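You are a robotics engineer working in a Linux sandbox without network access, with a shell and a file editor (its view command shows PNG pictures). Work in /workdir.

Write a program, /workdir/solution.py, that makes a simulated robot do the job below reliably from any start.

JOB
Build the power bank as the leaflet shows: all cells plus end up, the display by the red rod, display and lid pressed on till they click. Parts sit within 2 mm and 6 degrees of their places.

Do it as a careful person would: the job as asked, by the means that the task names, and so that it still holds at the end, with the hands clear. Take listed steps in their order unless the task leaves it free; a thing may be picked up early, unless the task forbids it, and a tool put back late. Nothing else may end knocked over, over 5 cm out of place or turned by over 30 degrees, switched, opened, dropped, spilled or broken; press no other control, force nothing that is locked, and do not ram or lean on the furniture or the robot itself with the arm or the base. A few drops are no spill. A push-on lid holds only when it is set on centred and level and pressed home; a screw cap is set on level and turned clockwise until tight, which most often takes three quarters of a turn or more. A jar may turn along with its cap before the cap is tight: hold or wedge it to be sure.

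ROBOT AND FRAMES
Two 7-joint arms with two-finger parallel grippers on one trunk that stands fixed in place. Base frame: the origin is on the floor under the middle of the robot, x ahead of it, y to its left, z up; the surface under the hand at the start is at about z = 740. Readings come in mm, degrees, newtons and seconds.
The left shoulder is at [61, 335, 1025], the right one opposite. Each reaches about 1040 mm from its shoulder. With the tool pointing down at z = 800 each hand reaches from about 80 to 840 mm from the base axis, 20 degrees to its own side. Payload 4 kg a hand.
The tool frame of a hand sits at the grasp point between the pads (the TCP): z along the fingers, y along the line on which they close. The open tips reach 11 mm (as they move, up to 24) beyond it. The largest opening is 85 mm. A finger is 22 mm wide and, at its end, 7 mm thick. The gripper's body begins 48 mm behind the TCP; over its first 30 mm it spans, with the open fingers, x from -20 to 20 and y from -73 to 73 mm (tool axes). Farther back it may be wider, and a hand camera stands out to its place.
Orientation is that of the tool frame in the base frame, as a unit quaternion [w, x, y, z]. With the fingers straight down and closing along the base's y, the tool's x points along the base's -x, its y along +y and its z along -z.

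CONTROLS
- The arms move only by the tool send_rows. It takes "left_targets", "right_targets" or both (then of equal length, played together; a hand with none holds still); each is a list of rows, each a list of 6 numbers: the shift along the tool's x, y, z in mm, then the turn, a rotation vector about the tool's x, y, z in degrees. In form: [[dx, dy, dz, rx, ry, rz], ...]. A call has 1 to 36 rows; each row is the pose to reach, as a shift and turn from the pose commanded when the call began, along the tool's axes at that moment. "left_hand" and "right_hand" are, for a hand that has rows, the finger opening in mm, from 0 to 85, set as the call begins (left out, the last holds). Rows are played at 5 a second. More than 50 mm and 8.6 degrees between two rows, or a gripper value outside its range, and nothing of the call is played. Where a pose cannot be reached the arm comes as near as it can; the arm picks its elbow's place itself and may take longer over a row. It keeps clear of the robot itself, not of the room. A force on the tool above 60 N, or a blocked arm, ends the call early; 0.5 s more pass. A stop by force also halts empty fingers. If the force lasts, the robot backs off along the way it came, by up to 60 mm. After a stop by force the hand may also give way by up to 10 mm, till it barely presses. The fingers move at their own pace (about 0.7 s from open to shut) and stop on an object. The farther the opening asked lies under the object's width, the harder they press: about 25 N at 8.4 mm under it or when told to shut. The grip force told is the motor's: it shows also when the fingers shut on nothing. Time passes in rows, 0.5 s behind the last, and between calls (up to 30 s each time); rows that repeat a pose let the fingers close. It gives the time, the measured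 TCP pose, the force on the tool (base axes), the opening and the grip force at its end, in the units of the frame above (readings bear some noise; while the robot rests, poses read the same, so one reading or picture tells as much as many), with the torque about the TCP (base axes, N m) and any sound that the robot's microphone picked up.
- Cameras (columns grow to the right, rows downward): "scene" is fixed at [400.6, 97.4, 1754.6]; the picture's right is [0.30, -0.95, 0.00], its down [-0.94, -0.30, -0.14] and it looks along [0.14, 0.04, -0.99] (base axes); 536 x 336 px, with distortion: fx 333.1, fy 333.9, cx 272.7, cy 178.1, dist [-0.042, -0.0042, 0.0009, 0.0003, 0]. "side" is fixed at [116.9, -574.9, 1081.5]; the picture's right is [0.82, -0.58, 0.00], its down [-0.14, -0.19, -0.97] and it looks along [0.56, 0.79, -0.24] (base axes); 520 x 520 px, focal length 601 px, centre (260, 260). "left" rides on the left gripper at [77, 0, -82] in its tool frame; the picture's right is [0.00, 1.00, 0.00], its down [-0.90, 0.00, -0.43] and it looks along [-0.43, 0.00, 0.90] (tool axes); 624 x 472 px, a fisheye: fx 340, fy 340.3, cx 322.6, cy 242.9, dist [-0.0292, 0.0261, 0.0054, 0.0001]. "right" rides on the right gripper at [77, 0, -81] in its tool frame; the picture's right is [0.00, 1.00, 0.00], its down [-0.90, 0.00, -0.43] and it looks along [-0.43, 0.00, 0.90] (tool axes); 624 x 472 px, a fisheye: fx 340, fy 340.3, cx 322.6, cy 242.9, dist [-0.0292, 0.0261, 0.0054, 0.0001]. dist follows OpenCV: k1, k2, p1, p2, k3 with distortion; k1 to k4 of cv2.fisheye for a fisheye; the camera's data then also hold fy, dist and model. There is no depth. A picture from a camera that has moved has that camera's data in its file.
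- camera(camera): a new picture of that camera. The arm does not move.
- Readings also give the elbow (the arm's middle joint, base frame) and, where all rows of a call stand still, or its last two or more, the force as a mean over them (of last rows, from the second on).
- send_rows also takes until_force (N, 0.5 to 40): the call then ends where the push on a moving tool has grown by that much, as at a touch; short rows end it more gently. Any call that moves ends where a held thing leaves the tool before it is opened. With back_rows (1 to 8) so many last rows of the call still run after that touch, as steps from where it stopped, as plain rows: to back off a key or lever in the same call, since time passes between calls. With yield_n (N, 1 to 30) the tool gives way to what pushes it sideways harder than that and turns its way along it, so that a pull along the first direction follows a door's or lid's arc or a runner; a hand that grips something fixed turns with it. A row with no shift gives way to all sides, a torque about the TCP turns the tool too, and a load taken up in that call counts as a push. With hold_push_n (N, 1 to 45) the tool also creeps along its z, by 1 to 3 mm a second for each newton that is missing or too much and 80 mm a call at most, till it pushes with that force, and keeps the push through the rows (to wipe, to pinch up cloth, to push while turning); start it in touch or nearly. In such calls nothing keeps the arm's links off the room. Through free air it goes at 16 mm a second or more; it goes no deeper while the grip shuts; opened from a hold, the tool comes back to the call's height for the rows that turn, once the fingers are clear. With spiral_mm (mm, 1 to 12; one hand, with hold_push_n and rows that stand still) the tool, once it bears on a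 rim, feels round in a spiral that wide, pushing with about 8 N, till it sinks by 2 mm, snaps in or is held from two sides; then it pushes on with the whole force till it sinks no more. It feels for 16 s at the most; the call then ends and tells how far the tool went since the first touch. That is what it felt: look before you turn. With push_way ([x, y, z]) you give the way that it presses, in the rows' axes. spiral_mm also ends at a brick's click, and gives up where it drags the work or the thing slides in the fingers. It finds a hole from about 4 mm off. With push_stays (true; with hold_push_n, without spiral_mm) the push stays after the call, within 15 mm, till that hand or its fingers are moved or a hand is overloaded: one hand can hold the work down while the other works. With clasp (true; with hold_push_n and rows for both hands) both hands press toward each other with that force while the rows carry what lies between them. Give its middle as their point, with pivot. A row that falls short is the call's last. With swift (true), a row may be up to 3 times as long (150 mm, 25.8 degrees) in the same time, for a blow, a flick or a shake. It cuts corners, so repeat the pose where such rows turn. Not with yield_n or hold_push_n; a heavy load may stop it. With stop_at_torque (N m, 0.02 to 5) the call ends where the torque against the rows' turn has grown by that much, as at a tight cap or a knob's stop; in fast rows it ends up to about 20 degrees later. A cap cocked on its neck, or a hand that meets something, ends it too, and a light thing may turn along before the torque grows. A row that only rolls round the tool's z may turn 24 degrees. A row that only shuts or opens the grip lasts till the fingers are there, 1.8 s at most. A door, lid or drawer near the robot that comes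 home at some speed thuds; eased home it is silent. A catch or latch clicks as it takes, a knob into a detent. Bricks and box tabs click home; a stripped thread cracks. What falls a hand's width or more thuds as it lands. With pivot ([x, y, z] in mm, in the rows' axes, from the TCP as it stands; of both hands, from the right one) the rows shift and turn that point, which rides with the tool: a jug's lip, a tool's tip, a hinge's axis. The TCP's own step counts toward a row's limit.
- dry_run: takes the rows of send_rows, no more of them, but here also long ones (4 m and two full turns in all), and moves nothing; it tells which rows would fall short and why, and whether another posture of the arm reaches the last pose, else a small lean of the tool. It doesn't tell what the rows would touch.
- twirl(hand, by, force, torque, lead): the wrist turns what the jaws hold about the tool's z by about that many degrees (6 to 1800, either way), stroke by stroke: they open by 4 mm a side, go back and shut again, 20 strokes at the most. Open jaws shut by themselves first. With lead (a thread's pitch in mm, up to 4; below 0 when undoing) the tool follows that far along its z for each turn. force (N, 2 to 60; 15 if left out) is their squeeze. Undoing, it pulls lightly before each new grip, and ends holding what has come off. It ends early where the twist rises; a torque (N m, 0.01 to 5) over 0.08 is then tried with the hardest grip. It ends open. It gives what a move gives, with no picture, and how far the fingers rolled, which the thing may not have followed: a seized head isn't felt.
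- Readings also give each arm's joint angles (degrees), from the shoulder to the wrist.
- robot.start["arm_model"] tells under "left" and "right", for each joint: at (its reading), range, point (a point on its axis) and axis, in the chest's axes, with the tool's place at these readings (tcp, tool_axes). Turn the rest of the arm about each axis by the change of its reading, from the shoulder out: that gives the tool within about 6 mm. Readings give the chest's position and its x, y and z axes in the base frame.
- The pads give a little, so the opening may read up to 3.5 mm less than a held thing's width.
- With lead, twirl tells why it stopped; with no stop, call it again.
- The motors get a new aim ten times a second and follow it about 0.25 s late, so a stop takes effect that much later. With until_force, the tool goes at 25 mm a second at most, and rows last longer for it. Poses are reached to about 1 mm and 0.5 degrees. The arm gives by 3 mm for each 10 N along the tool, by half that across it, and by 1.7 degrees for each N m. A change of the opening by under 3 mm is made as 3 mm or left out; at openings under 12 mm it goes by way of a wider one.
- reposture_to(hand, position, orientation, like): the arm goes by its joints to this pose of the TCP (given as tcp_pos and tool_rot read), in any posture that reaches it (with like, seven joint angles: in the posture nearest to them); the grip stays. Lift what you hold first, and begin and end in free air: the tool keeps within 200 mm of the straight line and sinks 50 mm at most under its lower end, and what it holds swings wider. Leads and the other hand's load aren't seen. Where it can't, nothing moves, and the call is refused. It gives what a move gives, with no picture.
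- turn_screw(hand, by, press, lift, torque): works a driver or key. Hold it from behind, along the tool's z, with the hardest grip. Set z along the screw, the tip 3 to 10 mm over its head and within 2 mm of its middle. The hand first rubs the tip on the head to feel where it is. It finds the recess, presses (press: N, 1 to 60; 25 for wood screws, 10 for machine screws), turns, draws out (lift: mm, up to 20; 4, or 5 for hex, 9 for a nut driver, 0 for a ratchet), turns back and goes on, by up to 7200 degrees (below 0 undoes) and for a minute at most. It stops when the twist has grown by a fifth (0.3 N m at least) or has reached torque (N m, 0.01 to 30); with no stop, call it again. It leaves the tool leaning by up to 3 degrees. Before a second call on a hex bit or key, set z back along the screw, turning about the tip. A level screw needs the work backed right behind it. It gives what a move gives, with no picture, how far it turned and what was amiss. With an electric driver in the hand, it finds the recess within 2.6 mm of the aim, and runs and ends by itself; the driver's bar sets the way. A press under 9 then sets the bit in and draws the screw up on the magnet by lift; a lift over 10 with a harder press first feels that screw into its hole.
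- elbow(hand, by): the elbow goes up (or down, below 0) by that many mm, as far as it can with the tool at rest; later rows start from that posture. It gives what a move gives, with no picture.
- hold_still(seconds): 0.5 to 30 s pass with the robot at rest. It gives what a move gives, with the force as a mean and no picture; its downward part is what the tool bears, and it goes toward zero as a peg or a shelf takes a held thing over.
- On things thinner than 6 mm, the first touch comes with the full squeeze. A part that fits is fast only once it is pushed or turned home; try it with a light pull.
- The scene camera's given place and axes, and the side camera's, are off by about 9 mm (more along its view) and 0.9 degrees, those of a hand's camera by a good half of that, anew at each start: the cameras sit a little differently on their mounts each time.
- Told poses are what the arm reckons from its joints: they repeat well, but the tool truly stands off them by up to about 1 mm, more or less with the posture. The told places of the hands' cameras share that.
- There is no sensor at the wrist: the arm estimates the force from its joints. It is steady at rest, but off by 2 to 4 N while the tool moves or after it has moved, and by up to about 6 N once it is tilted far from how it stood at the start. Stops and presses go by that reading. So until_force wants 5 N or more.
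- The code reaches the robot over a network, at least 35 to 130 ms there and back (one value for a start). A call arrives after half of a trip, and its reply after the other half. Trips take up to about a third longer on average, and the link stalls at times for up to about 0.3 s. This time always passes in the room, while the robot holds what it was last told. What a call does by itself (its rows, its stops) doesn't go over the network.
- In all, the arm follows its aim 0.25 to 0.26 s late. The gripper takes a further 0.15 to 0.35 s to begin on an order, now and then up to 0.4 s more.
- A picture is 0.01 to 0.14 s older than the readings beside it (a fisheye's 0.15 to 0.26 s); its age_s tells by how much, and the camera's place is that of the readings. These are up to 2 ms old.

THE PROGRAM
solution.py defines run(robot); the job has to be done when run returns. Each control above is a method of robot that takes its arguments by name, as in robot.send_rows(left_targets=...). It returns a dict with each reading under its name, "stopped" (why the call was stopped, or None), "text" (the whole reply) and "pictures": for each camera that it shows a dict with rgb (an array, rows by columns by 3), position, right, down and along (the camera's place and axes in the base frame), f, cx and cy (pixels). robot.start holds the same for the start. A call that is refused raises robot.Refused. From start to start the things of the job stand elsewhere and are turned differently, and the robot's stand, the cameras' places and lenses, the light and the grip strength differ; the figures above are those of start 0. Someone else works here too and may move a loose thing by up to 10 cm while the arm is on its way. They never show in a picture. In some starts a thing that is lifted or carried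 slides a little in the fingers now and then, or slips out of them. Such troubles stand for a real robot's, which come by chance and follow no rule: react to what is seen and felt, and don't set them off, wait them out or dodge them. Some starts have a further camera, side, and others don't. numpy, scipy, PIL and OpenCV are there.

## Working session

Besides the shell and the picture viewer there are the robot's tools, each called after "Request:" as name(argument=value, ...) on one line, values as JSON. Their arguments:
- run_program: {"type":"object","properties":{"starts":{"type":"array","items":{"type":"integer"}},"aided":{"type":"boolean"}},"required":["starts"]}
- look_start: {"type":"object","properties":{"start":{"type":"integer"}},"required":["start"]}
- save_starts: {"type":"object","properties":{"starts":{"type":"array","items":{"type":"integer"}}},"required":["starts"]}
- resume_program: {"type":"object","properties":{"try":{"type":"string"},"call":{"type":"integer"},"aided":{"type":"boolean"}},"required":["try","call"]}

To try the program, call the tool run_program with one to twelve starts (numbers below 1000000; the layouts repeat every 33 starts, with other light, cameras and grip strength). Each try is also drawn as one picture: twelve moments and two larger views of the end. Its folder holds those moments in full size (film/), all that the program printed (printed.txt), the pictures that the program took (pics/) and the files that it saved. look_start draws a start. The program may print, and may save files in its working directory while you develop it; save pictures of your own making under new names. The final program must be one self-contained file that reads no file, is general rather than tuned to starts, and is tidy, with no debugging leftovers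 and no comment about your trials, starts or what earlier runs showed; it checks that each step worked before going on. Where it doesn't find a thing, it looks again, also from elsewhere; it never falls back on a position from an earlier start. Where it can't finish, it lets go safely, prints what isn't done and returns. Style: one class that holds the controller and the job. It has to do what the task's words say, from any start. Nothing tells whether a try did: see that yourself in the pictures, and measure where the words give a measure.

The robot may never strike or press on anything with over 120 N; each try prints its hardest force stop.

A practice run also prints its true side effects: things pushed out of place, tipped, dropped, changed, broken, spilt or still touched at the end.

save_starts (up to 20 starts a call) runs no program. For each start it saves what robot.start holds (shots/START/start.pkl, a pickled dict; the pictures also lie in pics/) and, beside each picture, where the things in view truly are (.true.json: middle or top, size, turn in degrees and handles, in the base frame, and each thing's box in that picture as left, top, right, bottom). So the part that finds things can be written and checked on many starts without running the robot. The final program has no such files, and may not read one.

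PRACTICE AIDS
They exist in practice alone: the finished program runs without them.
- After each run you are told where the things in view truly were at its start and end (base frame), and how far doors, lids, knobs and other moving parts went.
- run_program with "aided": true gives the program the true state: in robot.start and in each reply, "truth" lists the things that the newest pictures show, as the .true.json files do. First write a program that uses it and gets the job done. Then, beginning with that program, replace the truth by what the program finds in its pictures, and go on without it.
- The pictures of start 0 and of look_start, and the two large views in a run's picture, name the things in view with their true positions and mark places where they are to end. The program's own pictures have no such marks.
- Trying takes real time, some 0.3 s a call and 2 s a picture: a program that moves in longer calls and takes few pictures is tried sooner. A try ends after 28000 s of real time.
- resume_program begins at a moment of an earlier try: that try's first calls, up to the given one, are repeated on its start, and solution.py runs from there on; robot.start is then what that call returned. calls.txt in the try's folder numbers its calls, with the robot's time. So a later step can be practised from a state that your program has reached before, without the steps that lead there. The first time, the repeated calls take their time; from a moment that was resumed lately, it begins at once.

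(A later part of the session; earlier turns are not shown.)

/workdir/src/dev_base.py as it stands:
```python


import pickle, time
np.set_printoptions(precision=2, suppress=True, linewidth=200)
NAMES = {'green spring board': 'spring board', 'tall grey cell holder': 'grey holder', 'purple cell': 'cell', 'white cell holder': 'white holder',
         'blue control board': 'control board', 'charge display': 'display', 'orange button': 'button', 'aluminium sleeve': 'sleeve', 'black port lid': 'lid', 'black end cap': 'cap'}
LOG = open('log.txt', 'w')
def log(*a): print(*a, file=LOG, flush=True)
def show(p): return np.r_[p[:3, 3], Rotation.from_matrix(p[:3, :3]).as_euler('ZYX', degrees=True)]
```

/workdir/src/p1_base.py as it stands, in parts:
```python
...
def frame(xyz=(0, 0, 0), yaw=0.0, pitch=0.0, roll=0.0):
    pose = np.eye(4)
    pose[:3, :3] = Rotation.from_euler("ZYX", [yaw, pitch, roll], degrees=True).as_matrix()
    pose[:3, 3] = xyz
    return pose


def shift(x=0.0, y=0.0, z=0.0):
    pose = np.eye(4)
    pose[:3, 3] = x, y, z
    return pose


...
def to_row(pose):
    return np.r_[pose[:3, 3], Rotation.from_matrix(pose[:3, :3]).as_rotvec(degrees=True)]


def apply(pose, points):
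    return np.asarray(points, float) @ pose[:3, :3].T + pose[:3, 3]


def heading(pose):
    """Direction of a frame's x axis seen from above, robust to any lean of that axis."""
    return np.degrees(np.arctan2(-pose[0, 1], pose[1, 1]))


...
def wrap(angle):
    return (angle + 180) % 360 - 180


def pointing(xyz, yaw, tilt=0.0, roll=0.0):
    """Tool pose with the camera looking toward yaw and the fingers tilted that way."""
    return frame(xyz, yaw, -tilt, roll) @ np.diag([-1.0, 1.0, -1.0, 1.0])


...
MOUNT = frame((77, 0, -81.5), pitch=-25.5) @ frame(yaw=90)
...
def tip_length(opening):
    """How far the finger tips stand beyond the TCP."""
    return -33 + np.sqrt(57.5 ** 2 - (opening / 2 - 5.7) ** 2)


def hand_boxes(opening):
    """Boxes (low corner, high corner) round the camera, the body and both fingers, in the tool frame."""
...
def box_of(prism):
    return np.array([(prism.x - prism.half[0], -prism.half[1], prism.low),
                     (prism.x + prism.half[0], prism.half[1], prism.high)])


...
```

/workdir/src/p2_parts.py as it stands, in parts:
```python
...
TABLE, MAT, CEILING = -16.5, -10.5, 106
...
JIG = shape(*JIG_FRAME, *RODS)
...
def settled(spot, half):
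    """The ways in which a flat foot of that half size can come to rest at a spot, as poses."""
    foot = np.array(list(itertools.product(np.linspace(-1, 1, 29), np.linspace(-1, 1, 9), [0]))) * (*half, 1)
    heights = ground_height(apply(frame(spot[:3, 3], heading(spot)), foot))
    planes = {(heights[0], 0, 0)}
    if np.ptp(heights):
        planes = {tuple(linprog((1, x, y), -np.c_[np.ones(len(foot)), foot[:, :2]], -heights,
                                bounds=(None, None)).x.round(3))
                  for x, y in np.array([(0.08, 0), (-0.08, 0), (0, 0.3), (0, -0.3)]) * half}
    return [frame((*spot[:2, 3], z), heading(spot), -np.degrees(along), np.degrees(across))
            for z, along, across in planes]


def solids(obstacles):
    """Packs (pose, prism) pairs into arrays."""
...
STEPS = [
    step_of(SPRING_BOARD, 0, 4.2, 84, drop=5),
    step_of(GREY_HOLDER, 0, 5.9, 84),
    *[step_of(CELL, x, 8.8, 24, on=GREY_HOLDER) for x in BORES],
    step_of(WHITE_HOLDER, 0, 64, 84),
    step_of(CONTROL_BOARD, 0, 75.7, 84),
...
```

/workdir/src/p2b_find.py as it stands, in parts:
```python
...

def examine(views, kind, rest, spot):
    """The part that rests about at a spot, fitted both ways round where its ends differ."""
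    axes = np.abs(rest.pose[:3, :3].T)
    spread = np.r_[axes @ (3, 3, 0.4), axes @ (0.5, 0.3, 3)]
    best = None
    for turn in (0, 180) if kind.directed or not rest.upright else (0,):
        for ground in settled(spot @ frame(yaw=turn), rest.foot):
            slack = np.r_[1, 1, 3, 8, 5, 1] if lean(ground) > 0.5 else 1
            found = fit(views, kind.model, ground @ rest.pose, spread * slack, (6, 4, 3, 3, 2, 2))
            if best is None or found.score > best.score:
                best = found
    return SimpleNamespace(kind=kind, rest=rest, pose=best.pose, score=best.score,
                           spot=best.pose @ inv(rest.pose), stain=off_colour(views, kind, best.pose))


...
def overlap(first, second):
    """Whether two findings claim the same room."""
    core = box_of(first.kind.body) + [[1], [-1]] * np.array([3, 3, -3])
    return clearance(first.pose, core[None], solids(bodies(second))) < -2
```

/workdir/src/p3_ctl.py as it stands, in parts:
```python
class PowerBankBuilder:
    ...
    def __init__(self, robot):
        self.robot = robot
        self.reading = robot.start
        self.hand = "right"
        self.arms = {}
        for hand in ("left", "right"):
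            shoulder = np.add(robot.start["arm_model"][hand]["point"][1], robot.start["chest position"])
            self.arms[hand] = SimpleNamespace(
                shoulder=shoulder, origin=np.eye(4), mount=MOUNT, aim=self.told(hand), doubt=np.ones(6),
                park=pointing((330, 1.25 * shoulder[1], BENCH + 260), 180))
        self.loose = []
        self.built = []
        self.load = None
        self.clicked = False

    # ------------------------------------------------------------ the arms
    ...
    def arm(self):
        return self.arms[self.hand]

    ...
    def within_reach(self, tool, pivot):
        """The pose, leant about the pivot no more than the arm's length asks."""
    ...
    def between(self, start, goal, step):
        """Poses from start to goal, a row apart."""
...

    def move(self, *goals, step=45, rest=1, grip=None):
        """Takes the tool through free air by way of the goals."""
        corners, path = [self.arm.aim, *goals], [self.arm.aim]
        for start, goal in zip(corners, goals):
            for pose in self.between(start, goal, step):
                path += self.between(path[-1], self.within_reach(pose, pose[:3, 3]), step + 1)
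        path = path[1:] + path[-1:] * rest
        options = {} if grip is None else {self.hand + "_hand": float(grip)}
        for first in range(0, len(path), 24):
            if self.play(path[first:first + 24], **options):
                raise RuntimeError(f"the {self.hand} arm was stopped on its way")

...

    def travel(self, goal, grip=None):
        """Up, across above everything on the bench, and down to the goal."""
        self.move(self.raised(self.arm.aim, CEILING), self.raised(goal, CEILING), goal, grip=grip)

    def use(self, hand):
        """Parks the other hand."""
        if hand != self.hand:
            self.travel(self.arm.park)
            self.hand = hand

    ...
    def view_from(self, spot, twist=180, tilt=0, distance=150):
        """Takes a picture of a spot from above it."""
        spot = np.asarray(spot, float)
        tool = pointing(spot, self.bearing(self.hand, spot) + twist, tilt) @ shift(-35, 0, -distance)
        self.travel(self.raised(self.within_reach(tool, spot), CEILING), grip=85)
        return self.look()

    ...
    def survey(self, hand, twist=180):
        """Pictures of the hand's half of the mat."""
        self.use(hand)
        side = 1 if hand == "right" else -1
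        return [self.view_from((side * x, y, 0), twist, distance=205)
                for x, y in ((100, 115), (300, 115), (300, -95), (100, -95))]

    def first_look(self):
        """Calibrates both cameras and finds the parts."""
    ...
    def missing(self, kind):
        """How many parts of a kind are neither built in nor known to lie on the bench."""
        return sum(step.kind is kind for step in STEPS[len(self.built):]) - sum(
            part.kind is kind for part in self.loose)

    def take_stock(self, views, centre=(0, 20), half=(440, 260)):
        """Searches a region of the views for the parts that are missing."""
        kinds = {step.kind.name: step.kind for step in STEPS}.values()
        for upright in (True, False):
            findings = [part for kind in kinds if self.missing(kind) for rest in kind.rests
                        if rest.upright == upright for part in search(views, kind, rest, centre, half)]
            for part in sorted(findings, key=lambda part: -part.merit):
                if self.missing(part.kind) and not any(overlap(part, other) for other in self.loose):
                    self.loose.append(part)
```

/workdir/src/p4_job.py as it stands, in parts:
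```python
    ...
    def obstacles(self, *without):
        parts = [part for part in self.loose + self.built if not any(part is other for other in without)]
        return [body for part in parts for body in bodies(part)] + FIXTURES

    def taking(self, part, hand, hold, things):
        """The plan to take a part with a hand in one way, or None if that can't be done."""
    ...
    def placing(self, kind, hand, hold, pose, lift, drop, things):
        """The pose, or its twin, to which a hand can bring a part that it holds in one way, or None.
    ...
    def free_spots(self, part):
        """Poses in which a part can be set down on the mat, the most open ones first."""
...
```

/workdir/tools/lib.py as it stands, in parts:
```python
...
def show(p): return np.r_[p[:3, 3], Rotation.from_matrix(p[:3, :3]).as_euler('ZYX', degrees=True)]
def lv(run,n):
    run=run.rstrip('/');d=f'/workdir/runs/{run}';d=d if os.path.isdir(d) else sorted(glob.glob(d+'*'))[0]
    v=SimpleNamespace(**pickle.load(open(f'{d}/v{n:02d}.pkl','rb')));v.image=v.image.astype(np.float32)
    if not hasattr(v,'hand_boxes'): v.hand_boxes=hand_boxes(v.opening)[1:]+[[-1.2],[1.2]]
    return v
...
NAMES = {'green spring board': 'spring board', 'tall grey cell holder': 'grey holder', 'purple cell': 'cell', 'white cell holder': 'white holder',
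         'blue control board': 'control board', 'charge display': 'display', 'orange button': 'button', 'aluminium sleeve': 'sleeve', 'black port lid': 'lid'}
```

```bash
cd /workdir/src; python3 - <<'E'
import re
s=open('p2b_find.py').read()
s=s.replace('''def examine(views, kind, rest, spot):
    """The part that rests about at a spot, fitted both ways round where its ends differ."""''','''def examine(views, kind, rest, spot, blockers=()):
    """The part that rests about at a spot, fitted both ways round where its ends differ."""''')
s=s.replace("found = fit(views, kind.model, ground @ rest.pose, spread * slack, (6, 4, 3, 3, 2, 2))","found = fit(views, kind.model, ground @ rest.pose, spread * slack, (6, 4, 3, 3, 2, 2), blockers)")
open('p2b_find.py','w').write(s)

s=open('p2_parts.py').read()
s=s.replace('''    planes = {(heights[0], 0, 0)}
    if np.ptp(heights):
        planes = {tuple(''','''    planes = {(height, 0, 0) for height in heights if np.mean(heights == height) > 0.4}
    if np.ptp(heights):
        planes |= {tuple(''')
s=s.replace('''                                bounds=(None, None)).x.round(3))
                  for x, y''','''                                 bounds=(None, None)).x.round(3))
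                   for x, y''')
open('p2_parts.py','w').write(s)

s=open('p3_ctl.py').read()
a=s.index('    def move(self'); b=s.index('    def travel(self')
s=s[:a]+'''    def route(self, goals, step):
        """Rows from the present aim by way of the goals, all within the arm's reach."""
        path = [self.arm.aim]
        for start, goal in zip([self.arm.aim, *goals], goals):
            for pose in self.between(start, goal, step):
                path += self.between(path[-1], self.within_reach(pose, pose[:3, 3]), 49)
        return path[1:] or path

    def move(self, *goals, step=45, grip=None):
        """Takes the tool through free air by way of the goals."""
        path = self.route(goals, step)
        path.append(path[-1])
        options = {} if grip is None else {self.hand + "_hand": float(grip)}
        for first in range(0, len(path), 24):
            if self.play(path[first:first + 24], **options):
                raise RuntimeError(f"the {self.hand} arm was stopped on its way")

    def feel(self, goal, force, step=45):
        """Goes toward the goal until the force grows; tells whether it did."""
        step = max(step, norm(goal[:3, 3] - self.arm.aim[:3, 3]) / 34)
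        return self.play(self.route([goal], step), until_force=force)

    def raised(self, tool, height=CEILING):
        """The pose, raised until the hand and its load are above a height."""
        boxes = [(tool, box) for opening in (self.load.width if self.load else 0, 85) for box in hand_boxes(opening)]
        if self.load:
            boxes.append((tool @ self.load.pose, box_of(self.load.kind.body)))
        lowest = min(apply(pose, list(itertools.product(*box.T)))[:, 2].min() for pose, box in boxes)
        return shift(z=max(0, height - lowest)) @ tool

'''+s[b:]
s=s.replace("self.raised(self.arm.aim, CEILING), self.raised(goal, CEILING)","self.raised(self.arm.aim), self.raised(goal)")
s=s.replace("self.raised(self.within_reach(tool, spot), CEILING)","self.raised(self.within_reach(tool, spot))")
s=s.replace("((100, 115), (300, 115), (300, -95), (100, -95))","((100, 135), (300, 135), (300, -75), (100, -75))")
s=s.replace('''        self.load = None
        self.clicked = False
''','''        self.vacant = []
        self.load = None
        self.clicked = False
''',1)
s=s.replace('''                if self.missing(part.kind) and not any(overlap(part, other) for other in self.loose):
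''','''                refuted = any(other.kind is part.kind and norm(other.pose[:3, 3] - part.pose[:3, 3]) < 5
                              for other in self.vacant)
                if self.missing(part.kind) and not refuted and not any(overlap(part, other) for other in self.loose):
''')
open('p3_ctl.py','w').write(s)
E
cat > p5_exec.py <<'E'
    # ------------------------------------------------------------ handling

    def blockers(self, *without):
        """What may hide things from the camera: the parts on the bench, in the stack and in the hand."""
        parts = [(part.pose, part.kind) for part in self.loose + self.built
                 if not any(part is other for other in without)]
        if self.load:
            parts.append((self.tool @ self.load.pose, self.load.kind))
        return [(pose, box_of(kind.body) + [[-0.3], [0.3]]) for pose, kind in parts]

    def forget(self, part):
        self.loose = [other for other in self.loose if other is not part]

    def review(self, part):
        """Fits a loose part anew from where the hand is."""
        found = examine([self.look()], part.kind, part.rest, part.spot, self.blockers(part))
        if found.score < 0.4 or found.stain > 0.14:
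            self.forget(part)
            self.vacant.append(part)
            raise RuntimeError(f"the {part.kind.name} does not lie where it was seen")
        vars(part).update(vars(found))

    def refit_load(self, view, spread, slides=(0,)):
        """Finds how the load sits in the fingers, out of which it may have slid by some way."""
        load = self.load
        found = max((fit([view], load.kind.model, shift(z=-slide) @ view.tool @ load.pose, spread)
                     for slide in slides), key=lambda found: found.score)
        if found.score < 0.3:
            raise RuntimeError(f"the {load.kind.name} does not show between the fingers")
        load.pose = inv(view.tool) @ found.pose

    def take(self, plan):
        """Picks a part up; returns False without it if it lies otherwise than the plan had it."""
        part, hold = plan.part, plan.hold
        self.use(plan.hand)
        planned = part.pose @ hold.twin @ hold.approach
        self.travel(self.raised(planned), grip=85)
        self.review(part)
        tool = part.pose @ hold.twin @ hold.approach
        if np.abs(to_row(inv(planned) @ tool)).max() > 8 or not self.taking(
                part, self.hand, hold, solids(self.obstacles(part))):
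            return False
        self.move(self.raised(tool), grip=hold.opening)
        if self.feel(tool, 9) and self.tool[2, 3] > tool[2, 3] + 2.5:
            raise RuntimeError(f"the fingers met something on their way to the {part.kind.name}")
        self.move(grip=0)
        if abs(self.opening + 0.5 - hold.grip.width) > 2.5:
            raise RuntimeError(f"the fingers missed the {part.kind.name}")
        self.forget(part)
        dx, _, dz = (inv(self.tool) @ tool)[:3, 3]
        self.load = SimpleNamespace(kind=part.kind, width=hold.grip.width, pose=shift(dx, 0, dz) @ inv(hold.tool))
        self.refit_load(self.look(), (1.5, 0.3, 0.5, 0.5, 2, 0.5))
        self.move(shift(z=15) @ self.arm.aim, step=8)
        return True

    def carrying(self, pose):
        """The tool pose that brings the load to a pose."""
        return pose @ inv(self.load.pose)

    def let_go(self):
        """Opens the fingers a little and draws them up."""
        self.load = None
        self.move(grip=min(85, self.opening + 10))
        self.move(shift(z=25) @ self.arm.aim, step=13)
        self.move(self.raised(shift(z=25) @ self.arm.aim))

    def check_load(self):
        view = self.look()
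        small = self.load.kind.body.half[0] < 20
        self.refit_load(view, (0.3 if small else 1, 0.3, 2, 0.5, 2, 0.5), (0, 3, 6, 9))
        return view

    def set_down(self, spot, drop=0):
        """Stands the load on the mat."""
        kind = self.load.kind
        self.travel(self.raised(self.carrying(spot)))
        self.check_load()
        self.move(self.raised(self.carrying(spot)))
        self.feel(self.carrying(shift(z=drop + 10) @ spot), 9)
        self.feel(self.carrying(shift(z=drop - 1) @ spot), 6, 2)
        self.let_go()
        self.loose.append(SimpleNamespace(kind=kind, rest=kind.rests[0], pose=spot, spot=spot))

    def stack_in(self, view, base=None):
        """Where a view shows the stack, going by the jig or by one of the parts built in."""
        jig = fit([view], JIG, shift(), (1, 1, 0.5, 0.1, 0.1, 0.4), (4, 3, 2, 2), self.blockers()).pose
        for step in self.built:
            if step.kind is base:
                found = fit([view], base.model, jig @ step.pose, (0.7, 0.7, 0.5, 0.3, 0.3, 0.4), (4, 3, 2, 2),
                            self.blockers(step))
                return found.pose @ inv(step.pose) if found.score > 0.3 else jig
        return jig

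    def lower(self, step, goal, side, nudge):
        """Lines the load up with its seat and lowers it; tells whether it went home."""
        entry = step.entry - step.pose[2, 3]
        lift = max(step.entry + 9, 93) - step.pose[2, 3]
        self.travel(self.carrying(shift(0, side * (30 + 0.3 * step.kind.body.high), lift) @ goal))
        seat = self.stack_in(self.check_load(), step.on) @ shift(*nudge) @ goal
        seat = frame(seat[:3, 3], heading(seat))

        def height():
            return (self.tool @ self.load.pose)[2, 3] - seat[2, 3] - step.drop

        self.move(self.carrying(shift(z=lift) @ seat))
        if lift > entry + 15 and self.feel(self.carrying(shift(z=entry + 7) @ seat), 9):
            return False
        for force in (6, 8):
            if not self.feel(self.carrying(shift(z=step.drop - 1.5) @ seat), force, 1.5) or height() < 2:
                return True
            self.check_load()
            if height() < 2:
                return True
        return False

    def seated(self, step):
        """Whether a picture from where the hand is shows the step's part in its seat."""
        self.move(grip=85)
        view = self.look()
        seat = self.stack_in(view) @ step.pose
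        spread = (1, 1, 2, 1, 1, 1)
        found = max((fit([view], step.kind.model, shift(z=rise) @ seat, spread, blockers=self.blockers(step))
                     for rise in (0, 4, 8)), key=lambda found: found.score)
        off = to_row(inv(seat) @ found.pose)
        return found.score > 0.35 and norm(off[:2]) < 2 and abs(off[2]) < 2 and norm(off[3:]) < 3

    def press(self, step, forces):
        """Presses on a part with the shut finger tips, harder each time, until it clicks."""
        yaw = 0 if abs(wrap(heading(self.arm.aim))) < 90 else 180
        top = apply(step.pose, (step.press or 0, 0, step.kind.body.high))
        tool = pointing(top, yaw) @ shift(z=-tip_length(0))
        self.travel(self.raised(tool), grip=0)
        self.feel(shift(z=5) @ tool, 9)
        for force in forces:
            if not self.clicked:
                self.feel(shift(z=-12) @ tool, force, 1)
        self.move(self.raised(shift(z=50) @ self.arm.aim))

    def fit_in(self, step, goal):
        """Puts the load into its seat."""
        name = step.kind.name
        self.clicked = False
        for side, nudge in ((-1, (0, 0)), (1, (0, 0)), (-1, (1.2, 0)), (-1, (-1.2, 0)), (1, (0, 1.2)), (1, (0, -1.2))):
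            if self.lower(step, goal, side, nudge):
                break
            self.feel(self.raised(self.arm.aim), 15)
        else:
            raise RuntimeError(f"the {name} does not go into its seat")
        self.let_go()
        if step.press is not None:
            self.press(step, (13, 17, 21, 24))
            if not self.clicked:
                raise RuntimeError(f"the {name} did not click")
        if not self.seated(step):
            raise RuntimeError(f"the {name} does not sit in its place")
        self.built.append(step)

    # ------------------------------------------------------------ the job

    def look_again(self, twist):
        """Takes stock of the bench anew."""
        hands = sorted(self.arms, key=lambda hand: hand != self.hand)
        self.loose = []
        self.take_stock([view for hand in hands for view in self.survey(hand, twist)])

    def advance(self, step):
        """Makes one move toward a step."""
        for twist in (180, 120, 240):
            if any(self.missing(later.kind) for later in STEPS):
                self.look_again(twist)
        plan = self.choose(step)
        if not plan:
            raise RuntimeError(f"there is no way to take the {step.kind.name}")
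        if self.take(plan):
            if plan.step:
                self.fit_in(step, plan.goal)
            else:
                self.set_down(plan.goal, plan.drop)

    def free_hand(self):
        """Sets down what the hand holds and draws it up."""
        if self.load:
            load = self.load
            things = solids(self.obstacles())
            hold = SimpleNamespace(tool=inv(load.pose), grip=load)
            goals = (self.placing(load.kind, self.hand, hold, spot, 15, 5, things) for spot in self.free_spots(load))
            self.set_down(next(goal for goal in goals if goal is not None))
        else:
            self.let_go()

    def build(self):
        self.first_look()
        setbacks = 0
        while len(self.built) < len(STEPS) and setbacks < 4:
            try:
                self.advance(STEPS[len(self.built)])
            except RuntimeError as error:
                print("Setback:", error)
                setbacks += 1
                self.free_hand()
        self.travel(self.arm.park)
        for step in STEPS[len(self.built):]:
            print("Not fitted:", step.kind.name)
E
cat > dev_log.py <<'E'
_fit = fit
def fit(views, model, guess, spread, *a, **k):
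    f = _fit(views, model, guess, spread, *a, **k)
    if Dev.verbose:
        name = next((s.kind.name for s in STEPS if s.kind.model is model), 'jig')
        log('    fit', name, 'sc %.2f' % f.score, 'n', sum(len(m.points) for m in f.matches), 'pose', show(f.pose), 'd', to_row(inv(guess) @ f.pose))
    return f
class Dev(PowerBankBuilder):
    n = 0; verbose = False; calls = 0; metas = []
    def look(s):
        v = super().look(); d = {k: x for k, x in vars(v).items() if k != 'image'}
        d.update(hand=s.hand, load=s.load and (s.load.kind.name, s.load.pose), built=len(s.built), opening=s.opening, origin=s.arm.origin, mount=s.arm.mount)
        d['image'] = s.robot.last; pickle.dump(d, open(f'v{s.n:02d}.pkl', 'wb')); v.n = s.n; s.n += 1
        log('  view', v.n, 't %.0f' % s.reading['clock'])
        if s.robot.truth is not None and Dev.verbose: s.note_truth()
        return v
    def note_truth(s):
        back = inv(s.arm.origin)
        for t in s.robot.truth:
            if t['name'] in NAMES:
                c = apply(back, t['centre']); k = NAMES[t['name']]
                if not any(o[0] == k and norm(np.subtract(o[1], t['centre'])) < 1.5 for o in s.metas):
                    s.metas.append((k, t['centre'])); log('      T', k, c, t['yaw'] + 90, t['tilt'])
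    def play(s, path, **o):
        try: return super().play(path, **o)
        finally:
            r = s.reading; h = s.hand; e = to_row(inv(path[-1]) @ s.tool)
            if r['stopped'] or 'until_force' in o or r.get('heard') or len(path) < 3 or norm(e[:3]) > 1.2:
                log('  mv', h[0], 'call', s.robot.n, 't %.0f' % r['clock'], show(s.tool)[:4], 'e', e[:3], o.get('until_force', ''), 'STOP' if r['stopped'] else '', r['stopped'] if r['stopped'] and 'until_force' not in o else '', 'F', r[h + '_wrist_force'], 'o', r[h + '_opening'], r.get('heard') or '', 'load', s.load and show(s.tool @ s.load.pose))
    def take_stock(s, *a, **k):
        Dev.verbose = False; t = time.process_time(); super().take_stock(*a, **k); Dev.verbose = True
        log('STOCK %.0fs' % (time.process_time() - t))
        for p in s.loose: log('   ', p.kind.name, p.rest.upright, show(p.pose), 'sc %.2f st %.2f m %.2f' % (getattr(p, 'score', 0), getattr(p, 'stain', 0), getattr(p, 'merit', 0)))
    def calibrate(s, views):
        super().calibrate(views); log('CAL', s.hand, show(s.arm.origin), to_row(inv(MOUNT) @ s.arm.mount))
        for v in views:
            d = pickle.load(open(f'v{v.n:02d}.pkl', 'rb')); d.update(tool=v.tool, camera=v.camera, origin=s.arm.origin, mount=s.arm.mount); pickle.dump(d, open(f'v{v.n:02d}.pkl', 'wb'))
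    def choose(s, step):
        t = time.process_time(); p = super().choose(step)
        log('PLAN', len(s.built), step.kind.name, 'call', s.robot.n, p and (p.part.kind.name, p.hand, p.hold.name, p.hold.roll, 'gap %.1f' % p.gap, 'direct' if p.step else ('detour', show(p.goal))), '%.0fs' % (time.process_time() - t)); return p
    def refit_load(s, *a, **k):
        old = s.load.pose; super().refit_load(*a, **k); log('  HAND', s.load.kind.name, to_row(inv(old) @ s.load.pose))
    def lower(s, *a):
        ok = super().lower(*a); log('  LOWER', a[0].kind.name, a[2:], ok); return ok
    def seated(s, step):
        ok = super().seated(step); log('  SEATED', step.kind.name, ok); return ok
class Tap:
    def __init__(s, robot): s.r = robot; s.n = 0; s.start = robot.start; s.Refused = robot.Refused; s.truth = None
    def __getattr__(s, name):
        def call(**k):
            s.n += 1; out = getattr(s.r, name)(**k)
            if name == 'camera': s.last = out['pictures'][k['camera']]['rgb']; s.truth = out.get('truth')
            elif name != 'send_rows' and out.get('heard'): log('  HEARD', name, out['heard'])
            return out
        return call
_print = print
def print(*a): log('PRINT', *a); _print(*a)
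def run(robot):
    try: Dev(Tap(robot)).build()
    except Exception:
        import traceback; log(traceback.format_exc()); _print(traceback.format_exc()[-300:])
E
cat > ../tools/mk.sh <<'E'
cd /workdir/src; cat p1_base.py p1b_search.py p2_parts.py p2b_find.py p2c_hold.py p3_ctl.py p4_job.py p5_exec.py dev_base.py dev_log.py "$@" > ../solution.py; python3 -c "import ast;ast.parse(open('/workdir/solution.py').read())"; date
E
sed -i 's/v.image=v.image.astype(np.float32)/v.image=cv2.GaussianBlur(v.image.astype(np.float32),(0,0),.6) if v.image.dtype==np.uint8 else v.image.astype(np.float32)/' ../tools/lib.py
bash ../tools/mk.sh; cd ../tools; python3 -W ignore pl.py 0 3
```

```text
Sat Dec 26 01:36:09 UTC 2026
0 r l | l l l l l l | l l rr-7 l l l 1s
3 r lo-36 | l l l l l l | l l r r l l 1s
```

Request:
run_program(starts=[0,3,7,10], aided=true)

```text
start 0: the program crashed; ended at 6 s after 2 calls; force stops 0; side effects: none; picture: runs/018_start0/film.png
truly, at the start (base frame, mm): green spring board middle [680.0, -85.0, 755.0], turned -90.0 degrees; tall grey cell holder middle [742.0, 414.0, 755.0], turned 160.0 degrees; purple cell middle [468.0, -30.0, 778.0], turned 18.0 degrees; purple cell middle [510.0, -85.0, 778.0], turned -90.0 degrees; purple cell middle [508.0, -174.0, 778.0], turned -111.0 degrees; purple cell middle [565.0, -30.0, 778.0], turned -90.0 degrees; purple cell middle [565.0, -85.0, 778.0], turned -90.0 degrees; purple cell middle [565.0, -140.0, 778.0], turned -90.0 degrees; white cell holder middle [580.0, 345.0, 752.0], turned -90.0 degrees; blue control board middle [673.0, 40.0, 753.0], turned 159.0 degrees; orange button middle [645.0, 91.0, 751.0], turned 166.0 degrees; aluminium sleeve middle [730.0, 292.0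, 790.0], turned -133.0 degrees; charge display middle [760.0, -113.0, 750.0], turned 109.0 degrees; black port lid middle [482.0, 420.0, 750.0], turned -23.0 degrees; black end cap middle [570.0, 130.0, 795.0], turned -90.0 degrees; green job board middle [625.0, 130.0, 759.0], turned -90.0 degrees
truly, at the end (base frame, mm): green spring board middle [680.0, -85.0, 755.0], turned -90.0 degrees; tall grey cell holder middle [742.0, 414.0, 755.0], turned 160.0 degrees; purple cell middle [468.0, -30.0, 778.0], turned 18.0 degrees; purple cell middle [510.0, -85.0, 778.0], turned -90.0 degrees; purple cell middle [508.0, -174.0, 778.0], turned -111.0 degrees; purple cell middle [565.0, -30.0, 778.0], turned -90.0 degrees; purple cell middle [565.0, -85.0, 778.0], turned -90.0 degrees; purple cell middle [565.0, -140.0, 778.0], turned -90.0 degrees; white cell holder middle [580.0, 345.0, 752.0], turned -90.0 degrees; blue control board middle [673.0, 40.0, 753.0], turned 159.0 degrees; orange button middle [645.0, 91.0, 751.0], turned 166.0 degrees; aluminium sleeve middle [730.0, 292.0, 790.0], turned -133.0 degrees; charge display middle [760.0, -113.0, 750.0], turned 109.0 degrees; black port lid middle [482.0, 420.0, 750.0], turned -23.0 degrees; black end cap middle [570.0, 130.0, 795.0], turned -90.0 degrees; green job board middle [625.0, 130.0, 759.0], turned -90.0 degrees
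Traceback (most recent call last):
  File "solution.py", line 1215, in run
    try: Dev(Tap(robot)).build()
         ~~~~~~~~~~~~~~~~~~~~~^^
  File "solution.py", line 1136, in build
    self.first_look()
    ~~~~~~~~~~~~~~~^^
  File "solution.py", line 828, in first_look
    self.find_jig()
    ~~~~~~~~~~~~~^^
  File "solution.py", line 779, in find_jig
    self.use(hand)
    ~~~~~~~~^^^^^^
  File "solution.py", line 736, in use
    self.travel(self.arm.park)
    ~~~~~~~~~~~^^^^^^^^^^^^^^^
  File "solution.py", line 731, in travel
    self.move(self.raised(self.arm.aim), self.raised(goal), goal, grip=grip)
    ~~~~~~~~~^^^^^^^^^^^^^^^^^^^^^^^^^^^^^^^^^^^^^^^^^^^^^^^^^^^^^^^^^^^^^^^
  File "solution.py", line 713, in move
    if self.play(path[first:first + 24], **options):
       ~~~~~~~~~^^^^^^^^^^^^^^^^^^^^^^^^^^^^^^^^^^^
  File "solution.py", line 1185, in play
    log('  mv', h[0], 'call', s.robot.n, 't %.0f' % r['clock'], show(s.tool)[:4], 'e', e[:3], o.get('until_force', ''), 'STOP' if r['stopped'] else '', r['stopped'] if r['stopped'] and 'until_force' not in o else '', 'F', r[h + '_wrist_force'], 'o', r[h + '_opening'], r.get('heard') or '', 'load', s.load and show(s.tool @ s.load.pose))
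    ~~~^^^^^^^^^^^^^^^^^^^^^^^^^^^^^^^^^^^^^^^^^^^^^^^^^^^^^^^^^^^^^^^^^^^^^^^^^^^^^^^^^^^^^^^^^^^^^^^^^^^^^^^^^^^^^^^^^^^^^^^^^^^^^^^^^^^^^^^^^^^^^^^^^^^^^^^^^^^^^^^^^^^^^^^^^^^^^^^^^^^^^^^^^^^^^^^^^^^^^^^^^^^^^^^^^^^^^^^^^^^^^^^^^^^^^^^^^^^^^^^^^^^^^^^^^^^^^^^^^^^^^^^^^^^^^^^^^^^^^^^^^^^^^^^^^^^^^^^^^^^^^^^^^^^^^^^^^^^^^^^^^^^^^^^^^^
  File "solution.py", line 1155, in log
    def log(*a): print(*a, file=LOG, flush=True)
                 ~~~~~^^^^^^^^^^^^^^^^^^^^^^^^^^
TypeError: print() got an unexpected keyword argument 'file'

During handling of the above exception, another exception occurred:

Traceback (most recent call last):
  File "solution.py", line 1217, in run
    import traceback; log(traceback.format_exc()); _print(traceback.format_exc()[-300:])
                      ~~~^^^^^^^^^^^^^^^^^^^^^^^^
  File "solution.py", line 1155, in log
    def log(*a): print(*a, file=LOG, flush=True)
                 ~~~~~^^^^^^^^^^^^^^^^^^^^^^^^^^
TypeError: print() got an unexpected keyword argument 'file'

start 3: the program crashed; ended at 6 s after 2 calls; force stops 0; side effects: none; picture: runs/018_start3/film.png
truly, at the start (base frame, mm): green spring board middle [680.0, -85.0, 755.0], turned -90.0 degrees; tall grey cell holder middle [640.0, 345.0, 755.0], turned -90.0 degrees; purple cell middle [440.0, -71.0, 772.0], turned 81.0 degrees; purple cell middle [510.0, -85.0, 778.0], turned -90.0 degrees; purple cell middle [510.0, -140.0, 778.0], turned -90.0 degrees; purple cell middle [568.0, -1.0, 778.0], turned 71.0 degrees; purple cell middle [565.0, -85.0, 778.0], turned -90.0 degrees; purple cell middle [565.0, -140.0, 778.0], turned -90.0 degrees; white cell holder middle [586.0, 433.0, 752.0], turned 92.0 degrees; blue control board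 middle [623.0, -85.0, 760.0], turned -90.0 degrees; orange button middle [750.0, -192.0, 751.0], turned 34.0 degrees; aluminium sleeve middle [698.0, 280.0, 790.0], turned 106.0 degrees; charge display middle [733.0, -115.0, 750.0], turned -90.0 degrees; black port lid middle [493.0, 450.0, 750.0], turned 130.0 degrees; black end cap middle [570.0, 130.0, 795.0], turned -90.0 degrees; green job board middle [625.0, 130.0, 759.0], turned -90.0 degrees
truly, at the end (base frame, mm): green spring board middle [680.0, -85.0, 755.0], turned -90.0 degrees; tall grey cell holder middle [640.0, 345.0, 755.0], turned -90.0 degrees; purple cell middle [440.0, -71.0, 772.0], turned 81.0 degrees; purple cell middle [510.0, -85.0, 778.0], turned -90.0 degrees; purple cell middle [510.0, -140.0, 778.0], turned -90.0 degrees; purple cell middle [568.0, -1.0, 778.0], turned 71.0 degrees; purple cell middle [565.0, -85.0, 778.0], turned -90.0 degrees; purple cell middle [565.0, -140.0, 778.0], turned -90.0 degrees; white cell holder middle [586.0, 433.0, 752.0], turned 92.0 degrees; blue control board middle [623.0, -85.0, 760.0], turned -90.0 degrees; orange button middle [750.0, -192.0, 751.0], turned 34.0 degrees; aluminium sleeve middle [698.0, 280.0, 790.0], turned 106.0 degrees; charge display middle [733.0, -115.0, 750.0], turned -90.0 degrees; black port lid middle [493.0, 450.0, 750.0], turned 130.0 degrees; black end cap middle [570.0, 130.0, 795.0], turned -90.0 degrees; green job board middle [625.0, 130.0, 759.0], turned -90.0 degrees
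Traceback (most recent call last):
  File "solution.py", line 1215, in run
    try: Dev(Tap(robot)).build()
         ~~~~~~~~~~~~~~~~~~~~~^^
  File "solution.py", line 1136, in build
    self.first_look()
    ~~~~~~~~~~~~~~~^^
  File "solution.py", line 828, in first_look
    self.find_jig()
    ~~~~~~~~~~~~~^^
  File "solution.py", line 779, in find_jig
    self.use(hand)
    ~~~~~~~~^^^^^^
  File "solution.py", line 736, in use
    self.travel(self.arm.park)
    ~~~~~~~~~~~^^^^^^^^^^^^^^^
  File "solution.py", line 731, in travel
    self.move(self.raised(self.arm.aim), self.raised(goal), goal, grip=grip)
    ~~~~~~~~~^^^^^^^^^^^^^^^^^^^^^^^^^^^^^^^^^^^^^^^^^^^^^^^^^^^^^^^^^^^^^^^
  File "solution.py", line 713, in move
    if self.play(path[first:first + 24], **options):
       ~~~~~~~~~^^^^^^^^^^^^^^^^^^^^^^^^^^^^^^^^^^^
  File "solution.py", line 1185, in play
    log('  mv', h[0], 'call', s.robot.n, 't %.0f' % r['clock'], show(s.tool)[:4], 'e', e[:3], o.get('until_force', ''), 'STOP' if r['stopped'] else '', r['stopped'] if r['stopped'] and 'until_force' not in o else '', 'F', r[h + '_wrist_force'], 'o', r[h + '_opening'], r.get('heard') or '', 'load', s.load and show(s.tool @ s.load.pose))
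    ~~~^^^^^^^^^^^^^^^^^^^^^^^^^^^^^^^^^^^^^^^^^^^^^^^^^^^^^^^^^^^^^^^^^^^^^^^^^^^^^^^^^^^^^^^^^^^^^^^^^^^^^^^^^^^^^^^^^^^^^^^^^^^^^^^^^^^^^^^^^^^^^^^^^^^^^^^^^^^^^^^^^^^^^^^^^^^^^^^^^^^^^^^^^^^^^^^^^^^^^^^^^^^^^^^^^^^^^^^^^^^^^^^^^^^^^^^^^^^^^^^^^^^^^^^^^^^^^^^^^^^^^^^^^^^^^^^^^^^^^^^^^^^^^^^^^^^^^^^^^^^^^^^^^^^^^^^^^^^^^^^^^^^^^^^^^^
  File "solution.py", line 1155, in log
    def log(*a): print(*a, file=LOG, flush=True)
                 ~~~~~^^^^^^^^^^^^^^^^^^^^^^^^^^
TypeError: print() got an unexpected keyword argument 'file'

During handling of the above exception, another exception occurred:

Traceback (most recent call last):
  File "solution.py", line 1217, in run
    import traceback; log(traceback.format_exc()); _print(traceback.format_exc()[-300:])
                      ~~~^^^^^^^^^^^^^^^^^^^^^^^^
  File "solution.py", line 1155, in log
    def log(*a): print(*a, file=LOG, flush=True)
                 ~~~~~^^^^^^^^^^^^^^^^^^^^^^^^^^
TypeError: print() got an unexpected keyword argument 'file'

start 7: the program crashed; ended at 6 s after 2 calls; force stops 0; side effects: none; picture: runs/018_start7/film.png
truly, at the start (base frame, mm): green spring board middle [730.0, -85.0, 755.0], turned -90.0 degrees; tall grey cell holder middle [690.0, 345.0, 755.0], turned -90.0 degrees; purple cell middle [576.0, 3.0, 778.0], turned 99.0 degrees; purple cell middle [560.0, -85.0, 778.0], turned -90.0 degrees; purple cell middle [560.0, -140.0, 778.0], turned -90.0 degrees; purple cell middle [615.0, -30.0, 778.0], turned -90.0 degrees; purple cell middle [615.0, -85.0, 778.0], turned -90.0 degrees; purple cell middle [615.0, -140.0, 778.0], turned -90.0 degrees; white cell holder middle [630.0, 345.0, 752.0], turned -90.0 degrees; blue control board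 middle [736.0, 76.0, 753.0], turned 52.0 degrees; orange button middle [676.0, -229.0, 745.0], turned -138.0 degrees; aluminium sleeve middle [679.0, 235.0, 790.0], turned -1.0 degrees; charge display middle [813.0, -144.0, 750.0], turned 5.0 degrees; black port lid middle [521.0, 404.0, 750.0], turned 21.0 degrees; black end cap middle [620.0, 130.0, 795.0], turned -90.0 degrees; green job board middle [675.0, 130.0, 759.0], turned -90.0 degrees
truly, at the end (base frame, mm): green spring board middle [730.0, -85.0, 755.0], turned -90.0 degrees; tall grey cell holder middle [690.0, 345.0, 755.0], turned -90.0 degrees; purple cell middle [576.0, 3.0, 778.0], turned 99.0 degrees; purple cell middle [560.0, -85.0, 778.0], turned -90.0 degrees; purple cell middle [560.0, -140.0, 778.0], turned -90.0 degrees; purple cell middle [615.0, -30.0, 778.0], turned -90.0 degrees; purple cell middle [615.0, -85.0, 778.0], turned -90.0 degrees; purple cell middle [615.0, -140.0, 778.0], turned -90.0 degrees; white cell holder middle [630.0, 345.0, 752.0], turned -90.0 degrees; blue control board middle [736.0, 76.0, 753.0], turned 52.0 degrees; orange button middle [676.0, -229.0, 745.0], turned -138.0 degrees; aluminium sleeve middle [679.0, 235.0, 790.0], turned -1.0 degrees; charge display middle [813.0, -144.0, 750.0], turned 5.0 degrees; black port lid middle [521.0, 404.0, 750.0], turned 21.0 degrees; black end cap middle [620.0, 130.0, 795.0], turned -90.0 degrees; green job board middle [675.0, 130.0, 759.0], turned -90.0 degrees
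Traceback (most recent call last):
  File "solution.py", line 1215, in run
    try: Dev(Tap(robot)).build()
         ~~~~~~~~~~~~~~~~~~~~~^^
  File "solution.py", line 1136, in build
    self.first_look()
    ~~~~~~~~~~~~~~~^^
  File "solution.py", line 828, in first_look
    self.find_jig()
    ~~~~~~~~~~~~~^^
  File "solution.py", line 779, in find_jig
    self.use(hand)
    ~~~~~~~~^^^^^^
  File "solution.py", line 736, in use
    self.travel(self.arm.park)
    ~~~~~~~~~~~^^^^^^^^^^^^^^^
  File "solution.py", line 731, in travel
    self.move(self.raised(self.arm.aim), self.raised(goal), goal, grip=grip)
    ~~~~~~~~~^^^^^^^^^^^^^^^^^^^^^^^^^^^^^^^^^^^^^^^^^^^^^^^^^^^^^^^^^^^^^^^
  File "solution.py", line 713, in move
    if self.play(path[first:first + 24], **options):
       ~~~~~~~~~^^^^^^^^^^^^^^^^^^^^^^^^^^^^^^^^^^^
  File "solution.py", line 1185, in play
    log('  mv', h[0], 'call', s.robot.n, 't %.0f' % r['clock'], show(s.tool)[:4], 'e', e[:3], o.get('until_force', ''), 'STOP' if r['stopped'] else '', r['stopped'] if r['stopped'] and 'until_force' not in o else '', 'F', r[h + '_wrist_force'], 'o', r[h + '_opening'], r.get('heard') or '', 'load', s.load and show(s.tool @ s.load.pose))
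    ~~~^^^^^^^^^^^^^^^^^^^^^^^^^^^^^^^^^^^^^^^^^^^^^^^^^^^^^^^^^^^^^^^^^^^^^^^^^^^^^^^^^^^^^^^^^^^^^^^^^^^^^^^^^^^^^^^^^^^^^^^^^^^^^^^^^^^^^^^^^^^^^^^^^^^^^^^^^^^^^^^^^^^^^^^^^^^^^^^^^^^^^^^^^^^^^^^^^^^^^^^^^^^^^^^^^^^^^^^^^^^^^^^^^^^^^^^^^^^^^^^^^^^^^^^^^^^^^^^^^^^^^^^^^^^^^^^^^^^^^^^^^^^^^^^^^^^^^^^^^^^^^^^^^^^^^^^^^^^^^^^^^^^^^^^^^^
  File "solution.py", line 1155, in log
    def log(*a): print(*a, file=LOG, flush=True)
                 ~~~~~^^^^^^^^^^^^^^^^^^^^^^^^^^
TypeError: print() got an unexpected keyword argument 'file'

During handling of the above exception, another exception occurred:

Traceback (most recent call last):
  File "solution.py", line 1217, in run
    import traceback; log(traceback.format_exc()); _print(traceback.format_exc()[-300:])
                      ~~~^^^^^^^^^^^^^^^^^^^^^^^^
  File "solution.py", line 1155, in log
    def log(*a): print(*a, file=LOG, flush=True)
                 ~~~~~^^^^^^^^^^^^^^^^^^^^^^^^^^
TypeError: print() got an unexpected keyword argument 'file'

start 10: the program crashed; ended at 6 s after 2 calls; force stops 0; side effects: none; picture: runs/018_start10/film.png
truly, at the start (base frame, mm): green spring board middle [680.0, -85.0, 755.0], turned -90.0 degrees; tall grey cell holder middle [755.0, 283.0, 755.0], turned 106.0 degrees; purple cell middle [447.0, -94.0, 772.0], turned 162.0 degrees; purple cell middle [517.0, -64.0, 778.0], turned 7.0 degrees; purple cell middle [510.0, -140.0, 778.0], turned -90.0 degrees; purple cell middle [565.0, -30.0, 778.0], turned -90.0 degrees; purple cell middle [565.0, -85.0, 778.0], turned -90.0 degrees; purple cell middle [565.0, -140.0, 778.0], turned -90.0 degrees; white cell holder middle [580.0, 345.0, 752.0], turned -90.0 degrees; blue control board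 middle [633.0, 99.0, 753.0], turned 73.0 degrees; orange button middle [612.0, -228.0, 745.0], turned -134.0 degrees; aluminium sleeve middle [618.0, 235.0, 790.0], turned -1.0 degrees; charge display middle [755.0, -131.0, 750.0], turned 44.0 degrees; black port lid middle [459.0, 401.0, 750.0], turned 137.0 degrees; black end cap middle [570.0, 130.0, 795.0], turned -90.0 degrees; green job board middle [625.0, 130.0, 759.0], turned -90.0 degrees
truly, at the end (base frame, mm): green spring board middle [680.0, -85.0, 755.0], turned -90.0 degrees; tall grey cell holder middle [755.0, 283.0, 755.0], turned 106.0 degrees; purple cell middle [447.0, -94.0, 772.0], turned 162.0 degrees; purple cell middle [517.0, -64.0, 778.0], turned 7.0 degrees; purple cell middle [510.0, -140.0, 778.0], turned -90.0 degrees; purple cell middle [565.0, -30.0, 778.0], turned -90.0 degrees; purple cell middle [565.0, -85.0, 778.0], turned -90.0 degrees; purple cell middle [565.0, -140.0, 778.0], turned -90.0 degrees; white cell holder middle [580.0, 345.0, 752.0], turned -90.0 degrees; blue control board middle [633.0, 99.0, 753.0], turned 73.0 degrees; orange button middle [612.0, -228.0, 745.0], turned -134.0 degrees; aluminium sleeve middle [618.0, 235.0, 790.0], turned -1.0 degrees; charge display middle [755.0, -131.0, 750.0], turned 44.0 degrees; black port lid middle [459.0, 401.0, 750.0], turned 137.0 degrees; black end cap middle [570.0, 130.0, 795.0], turned -90.0 degrees; green job board middle [625.0, 130.0, 759.0], turned -90.0 degrees
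Traceback (most recent call last):
  File "solution.py", line 1215, in run
    try: Dev(Tap(robot)).build()
         ~~~~~~~~~~~~~~~~~~~~~^^
  File "solution.py", line 1136, in build
    self.first_look()
    ~~~~~~~~~~~~~~~^^
  File "solution.py", line 828, in first_look
    self.find_jig()
    ~~~~~~~~~~~~~^^
  File "solution.py", line 779, in find_jig
    self.use(hand)
    ~~~~~~~~^^^^^^
  File "solution.py", line 736, in use
    self.travel(self.arm.park)
    ~~~~~~~~~~~^^^^^^^^^^^^^^^
  File "solution.py", line 731, in travel
    self.move(self.raised(self.arm.aim), self.raised(goal), goal, grip=grip)
    ~~~~~~~~~^^^^^^^^^^^^^^^^^^^^^^^^^^^^^^^^^^^^^^^^^^^^^^^^^^^^^^^^^^^^^^^
  File "solution.py", line 713, in move
    if self.play(path[first:first + 24], **options):
       ~~~~~~~~~^^^^^^^^^^^^^^^^^^^^^^^^^^^^^^^^^^^
  File "solution.py", line 1185, in play
    log('  mv', h[0], 'call', s.robot.n, 't %.0f' % r['clock'], show(s.tool)[:4], 'e', e[:3], o.get('until_force', ''), 'STOP' if r['stopped'] else '', r['stopped'] if r['stopped'] and 'until_force' not in o else '', 'F', r[h + '_wrist_force'], 'o', r[h + '_opening'], r.get('heard') or '', 'load', s.load and show(s.tool @ s.load.pose))
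    ~~~^^^^^^^^^^^^^^^^^^^^^^^^^^^^^^^^^^^^^^^^^^^^^^^^^^^^^^^^^^^^^^^^^^^^^^^^^^^^^^^^^^^^^^^^^^^^^^^^^^^^^^^^^^^^^^^^^^^^^^^^^^^^^^^^^^^^^^^^^^^^^^^^^^^^^^^^^^^^^^^^^^^^^^^^^^^^^^^^^^^^^^^^^^^^^^^^^^^^^^^^^^^^^^^^^^^^^^^^^^^^^^^^^^^^^^^^^^^^^^^^^^^^^^^^^^^^^^^^^^^^^^^^^^^^^^^^^^^^^^^^^^^^^^^^^^^^^^^^^^^^^^^^^^^^^^^^^^^^^^^^^^^^^^^^^^
  File "solution.py", line 1155, in log
    def log(*a): print(*a, file=LOG, flush=True)
                 ~~~~~^^^^^^^^^^^^^^^^^^^^^^^^^^
TypeError: print() got an unexpected keyword argument 'file'

During handling of the above exception, another exception occurred:

Traceback (most recent call last):
  File "solution.py", line 1217, in run
    import traceback; log(traceback.format_exc()); _print(traceback.format_exc()[-300:])
                      ~~~^^^^^^^^^^^^^^^^^^^^^^^^
  File "solution.py", line 1155, in log
    def log(*a): print(*a, file=LOG, flush=True)
                 ~~~~~^^^^^^^^^^^^^^^^^^^^^^^^^^
TypeError: print() got an unexpected keyword argument 'file'
```

```bash
cd /workdir/src; sed -i 's/^def log(\*a): print(\*a, file=LOG, flush=True)/def log(*a): LOG.write(" ".join(map(str, a)) + "\\n"); LOG.flush()/' dev_base.py
sed -i 's/_print(traceback.format_exc()\[-300:\])/_print(traceback.format_exc().splitlines()[-1][:150])/' dev_log.py; bash ../tools/mk.sh; python3 -m pyflakes ../solution.py 2>&1 | head
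```

```text
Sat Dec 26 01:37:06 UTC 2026
python3.13: No module named pyflakes
```

Request:
run_program(starts=[0], aided=true)

```text
start 0: the program ran to its end; ended at 870 s after 522 calls; force stops 0; side effects: none; picture: runs/019_start0/film.png
truly, at the start (base frame, mm): green spring board middle [680.0, -85.0, 755.0], turned -90.0 degrees; tall grey cell holder middle [742.0, 414.0, 755.0], turned 160.0 degrees; purple cell middle [468.0, -30.0, 778.0], turned 18.0 degrees; purple cell middle [510.0, -85.0, 778.0], turned -90.0 degrees; purple cell middle [508.0, -174.0, 778.0], turned -111.0 degrees; purple cell middle [565.0, -30.0, 778.0], turned -90.0 degrees; purple cell middle [565.0, -85.0, 778.0], turned -90.0 degrees; purple cell middle [565.0, -140.0, 778.0], turned -90.0 degrees; white cell holder middle [580.0, 345.0, 752.0], turned -90.0 degrees; blue control board middle [673.0, 40.0, 753.0], turned 159.0 degrees; orange button middle [645.0, 91.0, 751.0], turned 166.0 degrees; aluminium sleeve middle [730.0, 292.0, 790.0], turned -133.0 degrees; charge display middle [760.0, -113.0, 750.0], turned 109.0 degrees; black port lid middle [482.0, 420.0, 750.0], turned -23.0 degrees; black end cap middle [570.0, 130.0, 795.0], turned -90.0 degrees; green job board middle [625.0, 130.0, 759.0], turned -90.0 degrees
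truly, at the end (base frame, mm): green spring board middle [571.0, 130.0, 763.0], turned -90.0 degrees; tall grey cell holder middle [571.0, 131.0, 771.0], turned -90.0 degrees; purple cell middle [571.0, 120.0, 798.0], turned 18.0 degrees; purple cell middle [570.0, 141.0, 798.0], turned -90.0 degrees; purple cell middle [571.0, 183.0, 798.0], turned -111.0 degrees; purple cell middle [570.0, 100.0, 798.0], turned -90.0 degrees; purple cell middle [571.0, 79.0, 798.0], turned -90.0 degrees; purple cell middle [570.0, 162.0, 798.0], turned -91.0 degrees; white cell holder middle [571.0, 131.0, 827.0], turned -90.0 degrees; blue control board middle [571.0, 130.0, 839.0], turned -90.0 degrees; orange button middle [571.0, 118.0, 844.0], turned -90.0 degrees; aluminium sleeve middle [571.0, 130.0, 801.0], turned 90.0 degrees; charge display middle [571.0, 88.0, 842.0], turned -89.0 degrees; black port lid middle [570.0, 130.0, 843.0], turned -90.0 degrees; white usb lead middle [487.0, 603.0, 742.0]; white wide usb plug middle [466.0, 697.0, 744.0], turned 0.0 degrees
Setback: the cell does not go into its seat
Setback: the fingers missed the display
Setback: the display does not lie where it was seen
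```

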